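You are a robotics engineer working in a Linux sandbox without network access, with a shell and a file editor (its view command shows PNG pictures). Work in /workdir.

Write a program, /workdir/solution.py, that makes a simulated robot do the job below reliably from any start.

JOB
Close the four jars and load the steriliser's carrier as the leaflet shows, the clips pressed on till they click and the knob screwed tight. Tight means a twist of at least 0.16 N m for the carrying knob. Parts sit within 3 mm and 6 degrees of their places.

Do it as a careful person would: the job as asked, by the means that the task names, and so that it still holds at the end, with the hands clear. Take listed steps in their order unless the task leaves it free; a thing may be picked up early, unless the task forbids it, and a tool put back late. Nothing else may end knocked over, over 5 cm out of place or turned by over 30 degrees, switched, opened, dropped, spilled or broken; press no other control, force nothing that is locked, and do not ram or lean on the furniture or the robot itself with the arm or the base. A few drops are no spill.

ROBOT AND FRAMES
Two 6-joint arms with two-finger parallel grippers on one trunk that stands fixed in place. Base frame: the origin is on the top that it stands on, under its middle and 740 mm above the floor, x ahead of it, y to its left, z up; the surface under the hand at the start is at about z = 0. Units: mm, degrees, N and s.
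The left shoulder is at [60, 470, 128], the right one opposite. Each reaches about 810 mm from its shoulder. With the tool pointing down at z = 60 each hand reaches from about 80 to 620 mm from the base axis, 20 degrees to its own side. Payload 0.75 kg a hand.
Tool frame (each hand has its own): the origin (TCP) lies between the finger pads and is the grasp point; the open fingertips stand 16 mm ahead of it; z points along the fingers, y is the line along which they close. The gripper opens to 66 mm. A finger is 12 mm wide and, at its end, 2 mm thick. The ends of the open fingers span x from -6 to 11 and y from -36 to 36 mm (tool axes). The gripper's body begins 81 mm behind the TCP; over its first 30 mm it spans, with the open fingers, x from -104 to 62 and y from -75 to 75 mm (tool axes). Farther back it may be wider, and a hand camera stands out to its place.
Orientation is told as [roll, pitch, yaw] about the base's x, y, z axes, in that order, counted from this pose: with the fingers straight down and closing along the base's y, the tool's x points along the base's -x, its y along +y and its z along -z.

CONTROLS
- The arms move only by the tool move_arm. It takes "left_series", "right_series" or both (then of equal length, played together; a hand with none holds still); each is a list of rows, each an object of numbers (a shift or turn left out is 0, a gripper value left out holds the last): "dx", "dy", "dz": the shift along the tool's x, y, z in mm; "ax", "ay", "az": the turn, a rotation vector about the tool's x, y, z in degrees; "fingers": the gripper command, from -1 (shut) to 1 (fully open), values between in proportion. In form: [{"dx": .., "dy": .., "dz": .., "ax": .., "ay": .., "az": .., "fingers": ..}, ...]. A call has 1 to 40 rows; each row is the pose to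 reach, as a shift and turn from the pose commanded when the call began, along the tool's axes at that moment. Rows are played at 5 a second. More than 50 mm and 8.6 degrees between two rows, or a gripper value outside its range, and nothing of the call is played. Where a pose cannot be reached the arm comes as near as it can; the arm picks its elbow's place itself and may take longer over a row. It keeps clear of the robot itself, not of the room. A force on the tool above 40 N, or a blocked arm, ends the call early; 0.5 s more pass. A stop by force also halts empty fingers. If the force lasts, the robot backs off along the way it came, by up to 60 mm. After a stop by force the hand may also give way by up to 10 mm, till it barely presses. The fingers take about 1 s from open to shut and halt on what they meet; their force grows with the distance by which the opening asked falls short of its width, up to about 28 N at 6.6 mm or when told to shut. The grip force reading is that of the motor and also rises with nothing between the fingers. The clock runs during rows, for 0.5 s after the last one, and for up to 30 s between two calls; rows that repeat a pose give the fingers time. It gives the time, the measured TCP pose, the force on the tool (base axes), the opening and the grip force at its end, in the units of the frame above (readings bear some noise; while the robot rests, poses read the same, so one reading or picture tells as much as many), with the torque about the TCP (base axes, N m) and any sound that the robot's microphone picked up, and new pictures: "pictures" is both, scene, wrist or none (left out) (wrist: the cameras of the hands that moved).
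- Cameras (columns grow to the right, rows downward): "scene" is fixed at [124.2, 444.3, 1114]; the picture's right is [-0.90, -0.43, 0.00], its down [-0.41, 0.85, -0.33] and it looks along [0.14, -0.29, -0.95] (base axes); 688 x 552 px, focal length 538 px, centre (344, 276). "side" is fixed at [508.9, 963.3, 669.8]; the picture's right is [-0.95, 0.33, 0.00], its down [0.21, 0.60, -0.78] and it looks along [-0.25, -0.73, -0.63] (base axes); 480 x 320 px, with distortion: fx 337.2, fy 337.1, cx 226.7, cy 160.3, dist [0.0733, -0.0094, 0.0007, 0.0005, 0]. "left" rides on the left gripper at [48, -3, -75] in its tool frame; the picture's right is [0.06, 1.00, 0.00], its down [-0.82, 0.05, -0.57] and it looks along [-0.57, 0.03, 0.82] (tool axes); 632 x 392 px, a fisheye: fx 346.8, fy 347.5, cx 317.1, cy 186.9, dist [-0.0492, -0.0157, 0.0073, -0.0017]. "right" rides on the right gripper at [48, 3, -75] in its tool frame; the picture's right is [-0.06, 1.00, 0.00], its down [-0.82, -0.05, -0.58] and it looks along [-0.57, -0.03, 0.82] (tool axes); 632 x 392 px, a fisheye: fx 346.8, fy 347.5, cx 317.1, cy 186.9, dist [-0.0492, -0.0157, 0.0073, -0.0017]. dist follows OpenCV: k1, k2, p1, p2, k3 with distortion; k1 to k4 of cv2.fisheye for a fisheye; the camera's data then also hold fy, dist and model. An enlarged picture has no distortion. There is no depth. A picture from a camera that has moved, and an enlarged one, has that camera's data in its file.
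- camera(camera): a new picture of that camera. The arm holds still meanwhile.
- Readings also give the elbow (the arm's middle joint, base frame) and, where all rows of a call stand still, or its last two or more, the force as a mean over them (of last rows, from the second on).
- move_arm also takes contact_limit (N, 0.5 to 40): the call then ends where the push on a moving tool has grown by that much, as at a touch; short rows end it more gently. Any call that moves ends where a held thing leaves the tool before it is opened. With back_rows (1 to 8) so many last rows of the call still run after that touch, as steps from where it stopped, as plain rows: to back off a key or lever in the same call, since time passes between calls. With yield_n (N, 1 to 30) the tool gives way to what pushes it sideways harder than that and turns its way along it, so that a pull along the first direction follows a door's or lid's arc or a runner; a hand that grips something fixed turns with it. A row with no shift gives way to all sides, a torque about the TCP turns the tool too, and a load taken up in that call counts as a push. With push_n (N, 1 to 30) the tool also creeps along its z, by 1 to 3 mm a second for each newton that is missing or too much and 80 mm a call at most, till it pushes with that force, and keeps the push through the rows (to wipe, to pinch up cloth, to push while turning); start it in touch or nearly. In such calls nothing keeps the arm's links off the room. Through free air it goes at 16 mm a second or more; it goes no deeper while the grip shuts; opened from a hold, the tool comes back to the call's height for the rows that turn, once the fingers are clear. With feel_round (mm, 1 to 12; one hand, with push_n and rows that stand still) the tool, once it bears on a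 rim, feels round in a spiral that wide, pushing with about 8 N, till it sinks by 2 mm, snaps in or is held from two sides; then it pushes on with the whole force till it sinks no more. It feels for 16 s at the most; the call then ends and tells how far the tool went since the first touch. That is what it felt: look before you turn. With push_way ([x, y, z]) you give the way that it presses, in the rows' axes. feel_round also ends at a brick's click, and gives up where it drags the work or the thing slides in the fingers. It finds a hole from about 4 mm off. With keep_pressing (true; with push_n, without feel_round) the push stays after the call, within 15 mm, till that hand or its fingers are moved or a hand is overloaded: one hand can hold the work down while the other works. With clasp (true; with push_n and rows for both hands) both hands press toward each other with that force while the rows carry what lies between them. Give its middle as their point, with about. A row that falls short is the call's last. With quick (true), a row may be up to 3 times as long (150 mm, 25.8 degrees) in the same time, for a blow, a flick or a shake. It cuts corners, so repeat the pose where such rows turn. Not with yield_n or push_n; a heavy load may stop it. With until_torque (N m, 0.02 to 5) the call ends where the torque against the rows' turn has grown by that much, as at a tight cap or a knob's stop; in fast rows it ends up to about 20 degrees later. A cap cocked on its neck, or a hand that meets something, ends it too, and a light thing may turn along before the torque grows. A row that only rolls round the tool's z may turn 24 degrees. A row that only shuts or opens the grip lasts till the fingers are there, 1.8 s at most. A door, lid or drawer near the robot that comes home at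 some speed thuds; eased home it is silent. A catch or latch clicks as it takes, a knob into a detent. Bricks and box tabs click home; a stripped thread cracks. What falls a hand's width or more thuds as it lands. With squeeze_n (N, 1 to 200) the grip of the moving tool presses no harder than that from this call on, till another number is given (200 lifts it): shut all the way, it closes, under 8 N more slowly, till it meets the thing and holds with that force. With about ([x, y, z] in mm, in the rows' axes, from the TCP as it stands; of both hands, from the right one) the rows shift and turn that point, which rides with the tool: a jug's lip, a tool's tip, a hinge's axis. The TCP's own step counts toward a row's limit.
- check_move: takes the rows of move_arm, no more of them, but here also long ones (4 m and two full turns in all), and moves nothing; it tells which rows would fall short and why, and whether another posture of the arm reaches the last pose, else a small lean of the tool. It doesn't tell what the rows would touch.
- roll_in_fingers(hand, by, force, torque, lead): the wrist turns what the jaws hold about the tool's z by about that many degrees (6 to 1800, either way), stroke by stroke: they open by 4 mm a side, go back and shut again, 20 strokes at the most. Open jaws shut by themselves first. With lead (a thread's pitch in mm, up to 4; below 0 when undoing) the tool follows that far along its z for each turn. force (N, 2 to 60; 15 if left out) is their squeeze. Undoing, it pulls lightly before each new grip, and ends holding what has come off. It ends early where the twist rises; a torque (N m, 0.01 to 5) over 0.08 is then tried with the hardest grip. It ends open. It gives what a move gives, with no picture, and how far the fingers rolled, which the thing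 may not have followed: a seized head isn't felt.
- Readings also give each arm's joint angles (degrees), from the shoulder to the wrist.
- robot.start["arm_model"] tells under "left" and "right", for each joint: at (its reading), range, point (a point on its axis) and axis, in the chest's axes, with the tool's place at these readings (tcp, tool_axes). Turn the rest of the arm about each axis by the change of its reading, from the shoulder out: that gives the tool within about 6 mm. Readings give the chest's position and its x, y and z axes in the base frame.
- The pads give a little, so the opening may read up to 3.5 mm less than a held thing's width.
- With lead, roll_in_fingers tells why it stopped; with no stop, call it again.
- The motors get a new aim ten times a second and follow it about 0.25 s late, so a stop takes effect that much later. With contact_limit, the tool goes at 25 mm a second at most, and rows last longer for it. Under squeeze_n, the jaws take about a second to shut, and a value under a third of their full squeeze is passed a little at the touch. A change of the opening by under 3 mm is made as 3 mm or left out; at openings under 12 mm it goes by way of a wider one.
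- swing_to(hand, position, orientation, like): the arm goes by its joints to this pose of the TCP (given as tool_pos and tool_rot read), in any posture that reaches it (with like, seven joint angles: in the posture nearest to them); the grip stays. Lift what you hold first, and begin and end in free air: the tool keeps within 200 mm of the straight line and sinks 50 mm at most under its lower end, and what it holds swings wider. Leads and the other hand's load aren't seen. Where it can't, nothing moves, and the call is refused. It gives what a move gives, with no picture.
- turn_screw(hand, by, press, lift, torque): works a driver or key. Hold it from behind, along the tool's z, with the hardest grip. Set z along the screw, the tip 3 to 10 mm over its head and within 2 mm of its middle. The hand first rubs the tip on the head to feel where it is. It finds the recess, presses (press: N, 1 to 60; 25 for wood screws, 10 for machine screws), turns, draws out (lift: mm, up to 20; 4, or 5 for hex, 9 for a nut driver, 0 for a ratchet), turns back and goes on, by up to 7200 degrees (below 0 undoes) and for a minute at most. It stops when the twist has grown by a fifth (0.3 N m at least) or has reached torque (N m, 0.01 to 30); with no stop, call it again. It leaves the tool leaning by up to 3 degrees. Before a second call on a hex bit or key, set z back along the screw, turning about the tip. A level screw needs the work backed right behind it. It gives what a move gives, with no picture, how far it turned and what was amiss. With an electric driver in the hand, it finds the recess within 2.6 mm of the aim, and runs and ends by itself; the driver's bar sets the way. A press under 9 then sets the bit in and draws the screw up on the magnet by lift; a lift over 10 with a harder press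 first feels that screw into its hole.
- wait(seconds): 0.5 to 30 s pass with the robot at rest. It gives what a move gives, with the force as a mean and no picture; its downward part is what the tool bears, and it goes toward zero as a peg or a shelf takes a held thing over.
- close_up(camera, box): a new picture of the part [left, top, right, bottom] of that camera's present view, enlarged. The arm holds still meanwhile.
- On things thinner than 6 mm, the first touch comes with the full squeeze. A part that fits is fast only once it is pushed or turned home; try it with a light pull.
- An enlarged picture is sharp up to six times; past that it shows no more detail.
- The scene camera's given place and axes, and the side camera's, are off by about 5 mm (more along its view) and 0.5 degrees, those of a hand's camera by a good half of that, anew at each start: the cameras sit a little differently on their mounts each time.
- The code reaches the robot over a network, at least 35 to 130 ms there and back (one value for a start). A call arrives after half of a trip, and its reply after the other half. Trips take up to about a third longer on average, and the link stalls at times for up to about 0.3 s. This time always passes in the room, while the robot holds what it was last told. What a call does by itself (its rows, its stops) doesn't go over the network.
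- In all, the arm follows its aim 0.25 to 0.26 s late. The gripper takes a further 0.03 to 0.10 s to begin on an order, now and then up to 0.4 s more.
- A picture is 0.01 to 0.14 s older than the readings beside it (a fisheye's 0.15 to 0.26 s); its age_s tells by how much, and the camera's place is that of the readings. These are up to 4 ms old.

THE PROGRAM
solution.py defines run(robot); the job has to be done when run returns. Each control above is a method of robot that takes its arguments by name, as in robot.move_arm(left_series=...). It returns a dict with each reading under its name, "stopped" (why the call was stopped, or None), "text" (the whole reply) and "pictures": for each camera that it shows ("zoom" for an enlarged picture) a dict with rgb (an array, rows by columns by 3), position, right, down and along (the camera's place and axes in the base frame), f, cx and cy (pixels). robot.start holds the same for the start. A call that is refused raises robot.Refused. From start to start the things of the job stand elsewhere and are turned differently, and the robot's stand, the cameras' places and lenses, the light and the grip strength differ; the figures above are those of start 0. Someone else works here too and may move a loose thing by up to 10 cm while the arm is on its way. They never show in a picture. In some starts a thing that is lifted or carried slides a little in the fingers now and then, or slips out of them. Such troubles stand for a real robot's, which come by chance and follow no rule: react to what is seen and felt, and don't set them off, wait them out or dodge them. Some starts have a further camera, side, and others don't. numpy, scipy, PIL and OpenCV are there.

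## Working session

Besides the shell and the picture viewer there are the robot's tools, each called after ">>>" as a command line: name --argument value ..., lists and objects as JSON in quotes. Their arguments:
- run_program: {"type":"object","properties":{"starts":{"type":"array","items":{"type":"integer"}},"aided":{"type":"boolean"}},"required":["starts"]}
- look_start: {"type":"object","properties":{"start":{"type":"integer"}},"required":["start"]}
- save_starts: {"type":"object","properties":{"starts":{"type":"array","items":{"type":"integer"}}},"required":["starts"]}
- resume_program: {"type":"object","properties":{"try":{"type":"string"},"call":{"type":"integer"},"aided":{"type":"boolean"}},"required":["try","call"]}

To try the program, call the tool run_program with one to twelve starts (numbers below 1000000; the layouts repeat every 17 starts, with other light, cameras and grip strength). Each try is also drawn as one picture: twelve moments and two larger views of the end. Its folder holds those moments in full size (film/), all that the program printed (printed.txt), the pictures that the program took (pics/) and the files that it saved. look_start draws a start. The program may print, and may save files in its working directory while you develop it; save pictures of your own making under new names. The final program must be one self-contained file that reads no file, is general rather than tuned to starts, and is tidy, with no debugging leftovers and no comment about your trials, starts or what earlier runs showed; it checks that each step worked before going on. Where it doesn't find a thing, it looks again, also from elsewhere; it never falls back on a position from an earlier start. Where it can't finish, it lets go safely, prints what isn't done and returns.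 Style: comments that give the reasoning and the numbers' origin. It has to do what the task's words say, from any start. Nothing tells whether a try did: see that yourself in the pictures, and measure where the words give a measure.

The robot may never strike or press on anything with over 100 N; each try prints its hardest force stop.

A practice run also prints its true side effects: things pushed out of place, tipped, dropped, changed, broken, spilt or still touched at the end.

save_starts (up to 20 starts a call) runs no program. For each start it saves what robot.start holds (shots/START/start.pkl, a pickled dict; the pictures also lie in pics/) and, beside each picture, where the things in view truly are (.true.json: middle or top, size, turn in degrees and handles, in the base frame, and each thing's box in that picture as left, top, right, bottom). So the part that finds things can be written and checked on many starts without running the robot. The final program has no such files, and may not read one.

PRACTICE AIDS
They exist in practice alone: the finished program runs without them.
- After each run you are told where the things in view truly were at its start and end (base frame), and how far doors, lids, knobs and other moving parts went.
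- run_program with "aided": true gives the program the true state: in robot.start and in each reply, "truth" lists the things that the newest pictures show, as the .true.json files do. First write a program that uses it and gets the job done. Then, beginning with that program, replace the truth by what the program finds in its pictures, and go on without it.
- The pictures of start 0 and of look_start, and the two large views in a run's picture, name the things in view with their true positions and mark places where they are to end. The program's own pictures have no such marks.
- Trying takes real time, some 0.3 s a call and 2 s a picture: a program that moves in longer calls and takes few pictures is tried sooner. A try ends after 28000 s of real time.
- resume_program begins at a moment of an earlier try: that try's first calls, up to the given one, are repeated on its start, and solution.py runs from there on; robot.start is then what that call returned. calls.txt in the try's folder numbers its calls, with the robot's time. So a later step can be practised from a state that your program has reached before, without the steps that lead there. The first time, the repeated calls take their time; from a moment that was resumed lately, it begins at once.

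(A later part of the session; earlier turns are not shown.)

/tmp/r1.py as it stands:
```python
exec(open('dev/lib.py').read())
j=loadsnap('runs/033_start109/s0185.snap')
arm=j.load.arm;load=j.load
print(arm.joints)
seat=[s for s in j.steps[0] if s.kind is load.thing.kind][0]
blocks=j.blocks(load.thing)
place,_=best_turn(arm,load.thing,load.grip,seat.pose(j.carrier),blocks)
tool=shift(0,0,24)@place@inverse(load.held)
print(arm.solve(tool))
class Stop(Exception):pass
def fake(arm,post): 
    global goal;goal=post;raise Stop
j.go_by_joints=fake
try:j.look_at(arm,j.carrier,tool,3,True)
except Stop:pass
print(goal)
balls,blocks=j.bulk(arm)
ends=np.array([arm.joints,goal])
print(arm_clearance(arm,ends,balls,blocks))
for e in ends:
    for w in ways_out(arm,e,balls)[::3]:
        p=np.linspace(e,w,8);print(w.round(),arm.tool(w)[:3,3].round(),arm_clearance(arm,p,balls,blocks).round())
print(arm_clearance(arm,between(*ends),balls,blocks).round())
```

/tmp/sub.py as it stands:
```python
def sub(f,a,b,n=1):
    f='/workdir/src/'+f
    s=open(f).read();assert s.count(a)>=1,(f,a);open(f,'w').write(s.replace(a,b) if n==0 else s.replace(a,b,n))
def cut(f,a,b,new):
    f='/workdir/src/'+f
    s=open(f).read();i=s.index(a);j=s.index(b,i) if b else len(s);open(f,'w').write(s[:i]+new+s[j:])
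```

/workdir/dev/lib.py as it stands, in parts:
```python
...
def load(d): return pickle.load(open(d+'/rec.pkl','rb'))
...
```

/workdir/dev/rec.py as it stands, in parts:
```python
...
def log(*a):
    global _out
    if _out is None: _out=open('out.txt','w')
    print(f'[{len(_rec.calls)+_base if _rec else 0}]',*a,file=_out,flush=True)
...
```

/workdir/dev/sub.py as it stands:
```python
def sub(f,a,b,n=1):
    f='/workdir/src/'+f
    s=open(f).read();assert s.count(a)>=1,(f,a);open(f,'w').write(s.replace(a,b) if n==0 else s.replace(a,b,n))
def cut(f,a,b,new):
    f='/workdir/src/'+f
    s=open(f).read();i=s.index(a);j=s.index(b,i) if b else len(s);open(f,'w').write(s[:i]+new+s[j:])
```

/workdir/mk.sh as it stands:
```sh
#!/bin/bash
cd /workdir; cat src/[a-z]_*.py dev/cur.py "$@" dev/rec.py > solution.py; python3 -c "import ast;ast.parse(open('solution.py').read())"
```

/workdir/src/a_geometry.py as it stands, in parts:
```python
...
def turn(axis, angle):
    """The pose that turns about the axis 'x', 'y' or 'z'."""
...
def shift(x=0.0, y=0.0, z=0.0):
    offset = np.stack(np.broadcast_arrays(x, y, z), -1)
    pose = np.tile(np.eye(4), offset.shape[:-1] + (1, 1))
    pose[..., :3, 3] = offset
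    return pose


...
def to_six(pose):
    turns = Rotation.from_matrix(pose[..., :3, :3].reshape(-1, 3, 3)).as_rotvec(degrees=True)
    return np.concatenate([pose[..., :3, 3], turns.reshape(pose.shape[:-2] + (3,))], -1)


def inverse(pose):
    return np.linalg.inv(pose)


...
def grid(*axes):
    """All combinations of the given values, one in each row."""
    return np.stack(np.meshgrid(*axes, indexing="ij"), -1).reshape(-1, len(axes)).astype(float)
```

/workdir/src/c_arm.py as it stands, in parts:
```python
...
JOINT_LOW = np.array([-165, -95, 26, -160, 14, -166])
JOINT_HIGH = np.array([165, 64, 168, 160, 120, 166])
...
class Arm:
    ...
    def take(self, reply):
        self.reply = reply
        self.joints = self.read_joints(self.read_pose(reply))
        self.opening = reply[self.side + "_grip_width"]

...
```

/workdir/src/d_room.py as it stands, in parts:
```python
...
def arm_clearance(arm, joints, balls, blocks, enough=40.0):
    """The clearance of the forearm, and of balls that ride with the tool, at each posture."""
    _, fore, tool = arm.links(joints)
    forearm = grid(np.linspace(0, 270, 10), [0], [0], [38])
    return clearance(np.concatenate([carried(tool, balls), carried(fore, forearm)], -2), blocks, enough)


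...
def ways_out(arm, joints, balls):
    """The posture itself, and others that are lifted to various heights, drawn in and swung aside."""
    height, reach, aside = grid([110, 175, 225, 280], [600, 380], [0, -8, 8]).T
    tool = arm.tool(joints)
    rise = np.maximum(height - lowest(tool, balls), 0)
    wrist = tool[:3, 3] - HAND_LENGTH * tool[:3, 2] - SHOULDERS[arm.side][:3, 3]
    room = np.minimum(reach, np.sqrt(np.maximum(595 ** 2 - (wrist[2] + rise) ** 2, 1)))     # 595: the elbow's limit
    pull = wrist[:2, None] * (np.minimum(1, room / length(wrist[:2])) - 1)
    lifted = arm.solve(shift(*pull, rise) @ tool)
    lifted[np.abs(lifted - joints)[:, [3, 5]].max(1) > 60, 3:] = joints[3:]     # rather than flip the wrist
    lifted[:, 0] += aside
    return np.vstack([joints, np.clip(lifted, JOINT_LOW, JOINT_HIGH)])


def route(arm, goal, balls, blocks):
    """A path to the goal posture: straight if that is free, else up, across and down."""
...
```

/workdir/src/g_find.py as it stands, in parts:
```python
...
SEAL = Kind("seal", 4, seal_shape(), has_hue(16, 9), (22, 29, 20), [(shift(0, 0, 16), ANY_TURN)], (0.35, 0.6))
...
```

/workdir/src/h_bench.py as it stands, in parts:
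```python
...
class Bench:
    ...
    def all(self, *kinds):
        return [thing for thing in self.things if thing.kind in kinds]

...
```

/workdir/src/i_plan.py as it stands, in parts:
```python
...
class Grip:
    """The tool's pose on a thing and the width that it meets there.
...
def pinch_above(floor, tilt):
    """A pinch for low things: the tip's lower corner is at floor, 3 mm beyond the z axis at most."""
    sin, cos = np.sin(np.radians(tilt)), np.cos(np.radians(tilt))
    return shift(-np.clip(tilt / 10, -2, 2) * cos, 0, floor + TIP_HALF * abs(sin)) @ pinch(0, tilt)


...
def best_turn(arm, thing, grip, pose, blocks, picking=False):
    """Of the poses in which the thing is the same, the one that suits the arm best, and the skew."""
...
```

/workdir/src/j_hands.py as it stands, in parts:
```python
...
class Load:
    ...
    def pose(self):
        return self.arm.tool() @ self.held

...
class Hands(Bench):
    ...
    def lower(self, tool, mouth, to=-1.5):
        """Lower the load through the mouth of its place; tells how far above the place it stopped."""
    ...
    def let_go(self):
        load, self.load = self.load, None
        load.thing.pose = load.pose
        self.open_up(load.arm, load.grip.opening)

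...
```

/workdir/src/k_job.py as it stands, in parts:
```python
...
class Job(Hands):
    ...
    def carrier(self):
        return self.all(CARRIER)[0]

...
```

```bash
cd /workdir; cat > /tmp/e4.py <<'EOF'
exec(open('/tmp/sub.py').read())
sub('d_room.py','''    lifted[:, 0] += aside
    return np.vstack([joints, np.clip(lifted, JOINT_LOW, JOINT_HIGH)])''','''    lifted[:, 0] += aside
    # A stretched arm cannot rise without drawing in, unless it lets the hand tip up with it.
    tipped = joints - grid([0], [7, 14, 24], [0, -8], [0], [0], [0])
    return np.vstack([joints, np.clip([*lifted, *tipped], JOINT_LOW, JOINT_HIGH)])''')
EOF
python3 /tmp/e4.py; cat >> /tmp/r1.py <<'EOF'
p=route(arm,goal,balls,blocks);print(len(p),arm_clearance(arm,p,balls,blocks).round(),arm.tool(p)[:,2,3].round())
EOF
python3 /tmp/r1.py | tail -3
cat > dev/x_wall.py <<'EOF'

def _work(self):
    rng=np.random.default_rng(int(self.carrier.pose[0,3]*100))
    arm=self.arms[1]
    for n in range(26):
        seal=self.all(SEAL)[n%4]
        tilt=[15,-15,30,-30,0][n%5];mid=[2.8,1.2,0,-1.2][rng.integers(4)] if tilt else [1.5,0][rng.integers(2)]
        blocks=self.blocks(seal)
        for _ in range(40):
            around=30*rng.integers(1,12);side=[90,-90][rng.integers(2)]
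            g=Grip(turn('z',around)@shift(25.85)@turn('z',side)@pinch_above(mid-5*abs(np.sin(np.radians(tilt))),tilt),5.5)
            try: best_turn(arm,seal,g,seal.pose,blocks,True);break
            except Trouble: pass
        else: continue
        try:
            self.take(arm,seal,g,blocks)
            r=arm.reply;ts=[t for t in _rec.truth if 'seal' in t['name']];t=max(ts,key=lambda t:t['centre'][2])
            log('WALL tilt',tilt,'mid',mid,'around',around,side,'open',arm.opening,'TRUE tilt',t['tilt'],'deeper',round(-to_six(self.load.held@g.pose)[2],1))
            self.lower(self.load.origin@inverse(self.load.held),0);self.let_go()
        except Trouble as e:
            log('WALL tilt',tilt,'mid',mid,'FAILED',e)
            if self.load: self.let_go()
Job.work=_work
EOF
./mk.sh dev/x_wall.py
```

```text
[-54.  22.  49.   8.  73. 161.] [408.  51. 321.] [15. 15. 13. 11. 17. 38. 40. 40.]
[ 19.  18.  17.  16.  16.  15.  15.  15.  15.  15.  16.  16.  17.  17.  10.   6.  -1. -12. -22. -29. -23. -20. -27. -25. -14.  -3.   6.  15.]
40 [33. 40. 40. 40. 40. 40. 40. 40. 40. 40. 40. 40. 40. 40. 40. 40. 40. 40. 40. 40. 40. 40. 40. 40. 40. 40. 40. 38. 38. 40. 40. 40. 38. 29. 23. 21. 20. 19. 16. 15.] [115. 128. 140. 153. 155. 158. 160. 163. 166. 169. 172. 176. 179. 183. 187. 191. 195. 200. 204. 209. 213. 218. 223. 229. 234. 239. 245. 250. 256. 262. 268. 274. 256. 237. 219. 200. 181. 162. 143. 124.]
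```

>>> run_program --starts '[121,123,127]' --aided true

```text
start 121: the program ran to its end; ended at 523 s after 381 calls; force stops 0; side effects: none; picture: runs/034_start121/film.png
truly, at the start (base frame, mm): jar carrier middle [395.0, -51.0, 74.0], turned -89.0 degrees; cherry jar middle [403.0, 212.0, 41.0], turned -27.0 degrees; rubber seal middle [283.0, -239.0, 18.0], turned -180.0 degrees; glass lid middle [330.0, 116.0, 9.0], turned 75.0 degrees; bean jar middle [203.0, -9.0, 41.0], turned 116.0 degrees; rubber seal middle [284.0, -323.0, 18.0], turned -180.0 degrees; glass lid middle [172.0, 246.0, 9.0], turned -145.0 degrees; mirabelle jar middle [399.0, 389.0, 41.0], turned -34.0 degrees; rubber seal middle [285.0, -407.0, 18.0], turned -180.0 degrees; glass lid middle [527.0, 275.0, 9.0], turned -50.0 degrees; damson jar middle [267.0, 240.0, 41.0], turned 66.0 degrees; rubber seal middle [285.0, -491.0, 18.0], turned -180.0 degrees; glass lid middle [208.0, 424.0, 9.0], turned 13.0 degrees; preserving thermometer middle [509.0, -225.0, 98.0], turned -105.0 degrees; spring clip middle [581.0, -41.0, 7.0], turned -123.0 degrees; spring clip middle [387.0, -320.0, 7.0], turned 153.0 degrees
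truly, at the end (base frame, mm): jar carrier middle [395.0, -51.0, 74.0], turned -89.0 degrees; cherry jar middle [403.0, 212.0, 41.0], turned -27.0 degrees; rubber seal middle [305.0, -234.0, 15.0], turned -175.0 degrees; glass lid middle [330.0, 116.0, 9.0], turned 75.0 degrees; bean jar middle [203.0, -9.0, 41.0], turned 116.0 degrees; rubber seal middle [273.0, -321.0, 18.0], turned -178.0 degrees; glass lid middle [172.0, 246.0, 9.0], turned -145.0 degrees; mirabelle jar middle [399.0, 389.0, 41.0], turned -34.0 degrees; rubber seal middle [281.0, -405.0, 18.0], turned -177.0 degrees; glass lid middle [527.0, 275.0, 9.0], turned -50.0 degrees; damson jar middle [267.0, 240.0, 41.0], turned 66.0 degrees; rubber seal middle [274.0, -492.0, 18.0], turned 178.0 degrees; glass lid middle [208.0, 424.0, 9.0], turned 13.0 degrees; preserving thermometer middle [509.0, -225.0, 98.0], turned -105.0 degrees; spring clip middle [581.0, -41.0, 7.0], turned -123.0 degrees; spring clip middle [387.0, -320.0, 7.0], turned 153.0 degrees
Not done: cherry jar not in place (1); bean jar not in place (1); mirabelle jar not in place (1); damson jar not in place (1); seal not in place (4); lid not in place (4); clip not in place (4); knob not in place (1); thermometer not in place (1); knob not tight

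start 123: the program ran to its end; ended at 485 s after 343 calls; force stops 0; side effects: none; picture: runs/034_start123/film.png
truly, at the start (base frame, mm): jar carrier middle [372.0, 97.0, 74.0], turned -96.0 degrees; cherry jar middle [141.0, 320.0, 41.0], turned -96.0 degrees; rubber seal middle [301.0, -118.0, 18.0], turned -179.0 degrees; glass lid middle [186.0, 31.0, 9.0], turned -58.0 degrees; bean jar middle [453.0, 310.0, 41.0], turned -170.0 degrees; rubber seal middle [302.0, -202.0, 18.0], turned -179.0 degrees; glass lid middle [326.0, 317.0, 9.0], turned -81.0 degrees; mirabelle jar middle [471.0, 407.0, 41.0], turned 145.0 degrees; rubber seal middle [303.0, -286.0, 18.0], turned -179.0 degrees; glass lid middle [222.0, 476.0, 9.0], turned -133.0 degrees; damson jar middle [642.0, -10.0, 41.0], turned -17.0 degrees; rubber seal middle [304.0, -370.0, 18.0], turned -179.0 degrees; glass lid middle [350.0, 433.0, 9.0], turned -136.0 degrees; preserving thermometer middle [610.0, -116.0, 98.0], turned -108.0 degrees; spring clip middle [203.0, -296.0, 7.0], turned 111.0 degrees; spring clip middle [493.0, -152.0, 7.0], turned 17.0 degrees
truly, at the end (base frame, mm): jar carrier middle [372.0, 97.0, 74.0], turned -96.0 degrees; cherry jar middle [141.0, 320.0, 41.0], turned -96.0 degrees; rubber seal middle [320.0, -98.0, 18.0], turned 178.0 degrees; glass lid middle [186.0, 31.0, 9.0], turned -58.0 degrees; bean jar middle [453.0, 310.0, 41.0], turned -170.0 degrees; rubber seal middle [316.0, -191.0, 18.0], turned -179.0 degrees; glass lid middle [326.0, 317.0, 9.0], turned -81.0 degrees; mirabelle jar middle [471.0, 407.0, 41.0], turned 145.0 degrees; rubber seal middle [314.0, -275.0, 18.0], turned 168.0 degrees; glass lid middle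 [222.0, 476.0, 9.0], turned -133.0 degrees; damson jar middle [642.0, -10.0, 41.0], turned -17.0 degrees; rubber seal middle [329.0, -388.0, 16.0], turned -120.0 degrees; glass lid middle [350.0, 433.0, 9.0], turned -136.0 degrees; preserving thermometer middle [610.0, -116.0, 98.0], turned -108.0 degrees; spring clip middle [203.0, -296.0, 7.0], turned 111.0 degrees; spring clip middle [493.0, -152.0, 7.0], turned 17.0 degrees
Not done: cherry jar not in place (1); bean jar not in place (1); mirabelle jar not in place (1); damson jar not in place (1); seal not in place (4); lid not in place (4); clip not in place (4); knob not in place (1); thermometer not in place (1); knob not tight

start 127: the program ran to its end; ended at 448 s after 293 calls; force stops 0; side effects: none; picture: runs/034_start127/film.png
truly, at the start (base frame, mm): jar carrier middle [383.0, 57.0, 74.0], turned -91.0 degrees; cherry jar middle [469.0, 519.0, 41.0], turned -87.0 degrees; rubber seal middle [276.0, -128.0, 18.0], turned -175.0 degrees; glass lid middle [412.0, 399.0, 9.0], turned -86.0 degrees; bean jar middle [423.0, 282.0, 41.0], turned 55.0 degrees; rubber seal middle [284.0, -211.0, 18.0], turned -175.0 degrees; glass lid middle [518.0, 291.0, 9.0], turned 82.0 degrees; mirabelle jar middle [449.0, 602.0, 41.0], turned 95.0 degrees; rubber seal middle [292.0, -295.0, 18.0], turned -175.0 degrees; glass lid middle [200.0, 119.0, 9.0], turned 47.0 degrees; damson jar middle [206.0, 286.0, 41.0], turned -2.0 degrees; rubber seal middle [300.0, -379.0, 18.0], turned -175.0 degrees; glass lid middle [317.0, 529.0, 9.0], turned 64.0 degrees; preserving thermometer middle [554.0, -121.0, 98.0], turned -90.0 degrees; spring clip middle [433.0, -124.0, 7.0], turned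 35.0 degrees; spring clip middle [154.0, -23.0, 7.0], turned -81.0 degrees
truly, at the end (base frame, mm): jar carrier middle [383.0, 57.0, 74.0], turned -91.0 degrees; cherry jar middle [469.0, 519.0, 41.0], turned -87.0 degrees; rubber seal middle [281.0, -121.0, 18.0], turned -174.0 degrees; glass lid middle [412.0, 399.0, 9.0], turned -86.0 degrees; bean jar middle [423.0, 282.0, 41.0], turned 55.0 degrees; rubber seal middle [290.0, -205.0, 18.0], turned -174.0 degrees; glass lid middle [518.0, 291.0, 9.0], turned 82.0 degrees; mirabelle jar middle [449.0, 602.0, 41.0], turned 95.0 degrees; rubber seal middle [299.0, -290.0, 18.0], turned -174.0 degrees; glass lid middle [200.0, 119.0, 9.0], turned 47.0 degrees; damson jar middle [206.0, 286.0, 41.0], turned -2.0 degrees; rubber seal middle [304.0, -373.0, 18.0], turned -176.0 degrees; glass lid middle [317.0, 529.0, 9.0], turned 64.0 degrees; preserving thermometer middle [554.0, -121.0, 98.0], turned -90.0 degrees; spring clip middle [433.0, -124.0, 7.0], turned 35.0 degrees; spring clip middle [154.0, -23.0, 7.0], turned -81.0 degrees
Not done: cherry jar not in place (1); bean jar not in place (1); mirabelle jar not in place (1); damson jar not in place (1); seal not in place (4); lid not in place (4); clip not in place (4); knob not in place (1); thermometer not in place (1); knob not tight
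```

```bash
cd /workdir; for r in 121 123 127; do grep -E "WALL|Error" runs/034_start$r/out.txt | cut -c1-160; echo; done; tail -5 runs/034_start127/out.txt
```

```text
[103] WALL tilt 15 mid 2.8 around 300 90 open 3.7 TRUE tilt 1 deeper 0.3
[124] WALL tilt -15 mid 2.8 FAILED the seal was missed
[139] WALL tilt 30 mid 2.8 around 30 90 open 3.7 TRUE tilt 1 deeper -1.0
[159] WALL tilt 0 mid 1.5 around 90 90 open 5.1 TRUE tilt 0 deeper 1.0
[179] WALL tilt 15 mid 2.8 FAILED the right arm was stopped: stopped in row 3 (right hand): the held thing left the tool; the commanded pose is now the measured
[197] WALL tilt -15 mid 2.8 around 270 90 open 5.1 TRUE tilt 1 deeper 1.3
[209] WALL tilt 0 mid 0 FAILED the seal is not where it was
[225] WALL tilt -15 mid 1.2 FAILED the seal was missed
[231] WALL tilt -30 mid 0 FAILED the seal is not where it was
[246] WALL tilt 0 mid 1.5 around 210 -90 open 4.8 TRUE tilt 1 deeper 1.4
[268] WALL tilt 15 mid 2.8 around 60 90 open 4.4 TRUE tilt 1 deeper 1.0
[288] WALL tilt -15 mid 2.8 around 300 -90 open 3.7 TRUE tilt 1 deeper 0.6
[300] WALL tilt 30 mid 1.2 FAILED the seal is not where it was
[316] WALL tilt 0 mid 1.5 around 300 -90 open 4.8 TRUE tilt 0 deeper 0.5
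[336] WALL tilt 15 mid 1.2 around 270 -90 open 5.1 TRUE tilt 0 deeper 1.1
[350] WALL tilt -15 mid 0 FAILED the seal is not where it was
[367] WALL tilt 0 mid 0 around 90 90 open 5.1 TRUE tilt 0 deeper 1.6
[378] WALL tilt 15 mid 0 FAILED the seal is not where it was

[104] WALL tilt -15 mid 1.2 around 270 90 open 5.1 TRUE tilt 0 deeper 1.3
[127] WALL tilt 30 mid 2.8 around 240 -90 open 3.8 TRUE tilt 0 deeper 0.3
[152] WALL tilt 0 mid 1.5 around 30 -90 open 4.7 TRUE tilt 0 deeper 1.1
[175] WALL tilt 0 mid 1.5 around 150 -90 open 4.7 TRUE tilt 0 deeper 1.4
[198] WALL tilt 15 mid 0 around 210 90 open 4.5 TRUE tilt 2 deeper -0.8
[218] WALL tilt 0 mid 0 around 60 -90 open 4.7 TRUE tilt 0 deeper -0.1
[241] WALL tilt -15 mid 1.2 around 60 90 open 4.2 TRUE tilt 20 deeper -0.6
[264] WALL tilt -30 mid 2.8 around 60 -90 open 4.2 TRUE tilt 2 deeper 0.2
[287] WALL tilt 0 mid 1.5 around 60 90 open 4.9 TRUE tilt 0 deeper 1.0
[310] WALL tilt -15 mid 2.8 FAILED the right arm was stopped: stopped in row 3 (right hand): the held thing left the tool; the commanded pose is now the measure
[328] WALL tilt 0 mid 1.5 around 270 -90 open 4.9 TRUE tilt 0 deeper 0.9
[341] WALL tilt 15 mid 0 FAILED the seal is not where it was

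[116] WALL tilt 15 mid 2.8 around 240 90 open 4.8 TRUE tilt 1 deeper 1.3
[136] WALL tilt 0 mid 0 around 150 90 open 4.8 TRUE tilt 0 deeper 0.1
[156] WALL tilt 15 mid 1.2 around 300 -90 open 4.8 TRUE tilt 0 deeper -0.6
[176] WALL tilt -15 mid 1.2 around 270 -90 open 4.8 TRUE tilt 1 deeper -0.1
[198] WALL tilt 0 mid 0 around 330 -90 open 4.4 TRUE tilt 0 deeper -0.3
[222] WALL tilt -15 mid 2.8 around 330 -90 open 3.7 TRUE tilt 1 deeper 0.2
[244] WALL tilt 30 mid 2.8 around 270 -90 open 4.8 TRUE tilt 2 deeper 1.7
[264] WALL tilt 15 mid 1.2 around 60 90 open 4.8 TRUE tilt 0 deeper -0.6
[284] WALL tilt 0 mid 0 around 300 -90 open 4.8 TRUE tilt 0 deeper 0.0

[284] WALL tilt 0 mid 0 around 300 -90 open 4.8 TRUE tilt 0 deeper 0.0
[286]   settle [-0.71  0.18 -0.31]
[288]   settle [ 0.21 -0.31 -0.1 ]
[289]   down -1.5 [ 0.58 -0.15 -0.  ] [-0.5, -0.5, 14.1] None None
[293] real time 501 cpu 38
```

```bash
cd /workdir; cat > dev/scores.py <<'EOF'
import re,sys,glob,collections,numpy as np
H=collections.defaultdict(list)
for f in sum([glob.glob('runs/%s*/out.txt'%a) for a in sys.argv[1:]],[]):
    for l in open(f):
        m=re.match(r'\[\d+\] in hand (?:\w+ )?(\w+) \[.*?\] score ([\d.]+) ([\d.]+)',l)
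        if m: H['hand',m[1]].append(max(float(m[2]),float(m[3])))
        m=re.match(r'\[\d+\] measure (?:\w+ )?(\w+) moved .* score ([\d.]+)',l)
        if m: H['meas',m[1]].append(float(m[2]))
for k in sorted(H):
    v=np.sort(H[k]);print(k,len(v),'median',np.median(v),'low',' '.join('%d'%(100*x) for x in v[:22]))
EOF
python3 dev/scores.py 030 031 032 033 034
```

```text
('hand', 'clip') 82 median 0.79 low 6 7 9 57 59 64 64 64 66 66 69 69 70 71 73 74 74 75 75 75 75 75
('hand', 'jar') 72 median 0.785 low 35 35 39 40 42 49 50 52 52 54 60 61 61 62 62 63 66 67 68 68 68 68
('hand', 'knob') 8 median 0.7849999999999999 low 56 57 59 71 86 87 87 89
('hand', 'lid') 41 median 0.94 low 85 87 90 91 91 91 91 92 92 92 93 93 93 93 94 94 94 94 94 94 94 95
('hand', 'seal') 84 median 0.97 low 37 45 47 65 67 83 89 94 94 95 95 95 96 96 96 96 96 96 96 96 96 96
('hand', 'thermometer') 5 median 0.76 low 57 71 76 85 94
('meas', 'carrier') 47 median 0.85 low 62 66 70 73 74 75 77 80 80 80 81 81 82 83 83 84 84 84 84 84 84 84
('meas', 'clip') 156 median 0.755 low 0 10 13 15 23 30 38 44 50 56 59 59 63 63 63 65 65 65 67 68 68 68
('meas', 'jar') 146 median 0.8 low 4 7 13 14 15 16 17 17 17 18 18 18 19 19 19 21 21 22 22 22 23 23
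('meas', 'knob') 21 median 0.82 low 50 50 51 51 52 52 57 70 71 72 82 82 82 84 84 86 87 88 89 91 92
('meas', 'lid') 62 median 0.95 low 88 88 90 90 90 90 91 92 92 92 93 93 93 93 93 93 93 93 94 94 94 94
('meas', 'seal') 313 median 0.96 low 1 4 6 6 6 6 7 7 8 8 8 10 10 10 14 14 16 17 18 19 20 24
('meas', 'thermometer') 10 median 0.9 low 40 40 56 88 89 91 91 93 94 96
```

```bash
cd /workdir; ls; wc -l src/*; cat mk.sh; cat dev/cur.py; cat /tmp/sub.py || cp dev/sub.py /tmp/sub.py
```

```text
dev
mk.sh
mont.py
pics
runs
shots
solution.py
src
start0
   117 src/a_geometry.py
   103 src/b_camera.py
   326 src/c_arm.py
   142 src/d_room.py
   221 src/e_edges.py
   102 src/f_shapes.py
   181 src/g_find.py
   295 src/h_bench.py
   218 src/i_plan.py
   271 src/j_hands.py
   402 src/k_job.py
  2378 total
#!/bin/bash
cd /workdir; cat src/[a-z]_*.py dev/cur.py "$@" dev/rec.py > solution.py; python3 -c "import ast;ast.parse(open('solution.py').read())"
RESUME=[('030_start24',843)]
def sub(f,a,b,n=1):
    f='/workdir/src/'+f
    s=open(f).read();assert s.count(a)>=1,(f,a);open(f,'w').write(s.replace(a,b) if n==0 else s.replace(a,b,n))
def cut(f,a,b,new):
    f='/workdir/src/'+f
    s=open(f).read();i=s.index(a);j=s.index(b,i) if b else len(s);open(f,'w').write(s[:i]+new+s[j:])
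```

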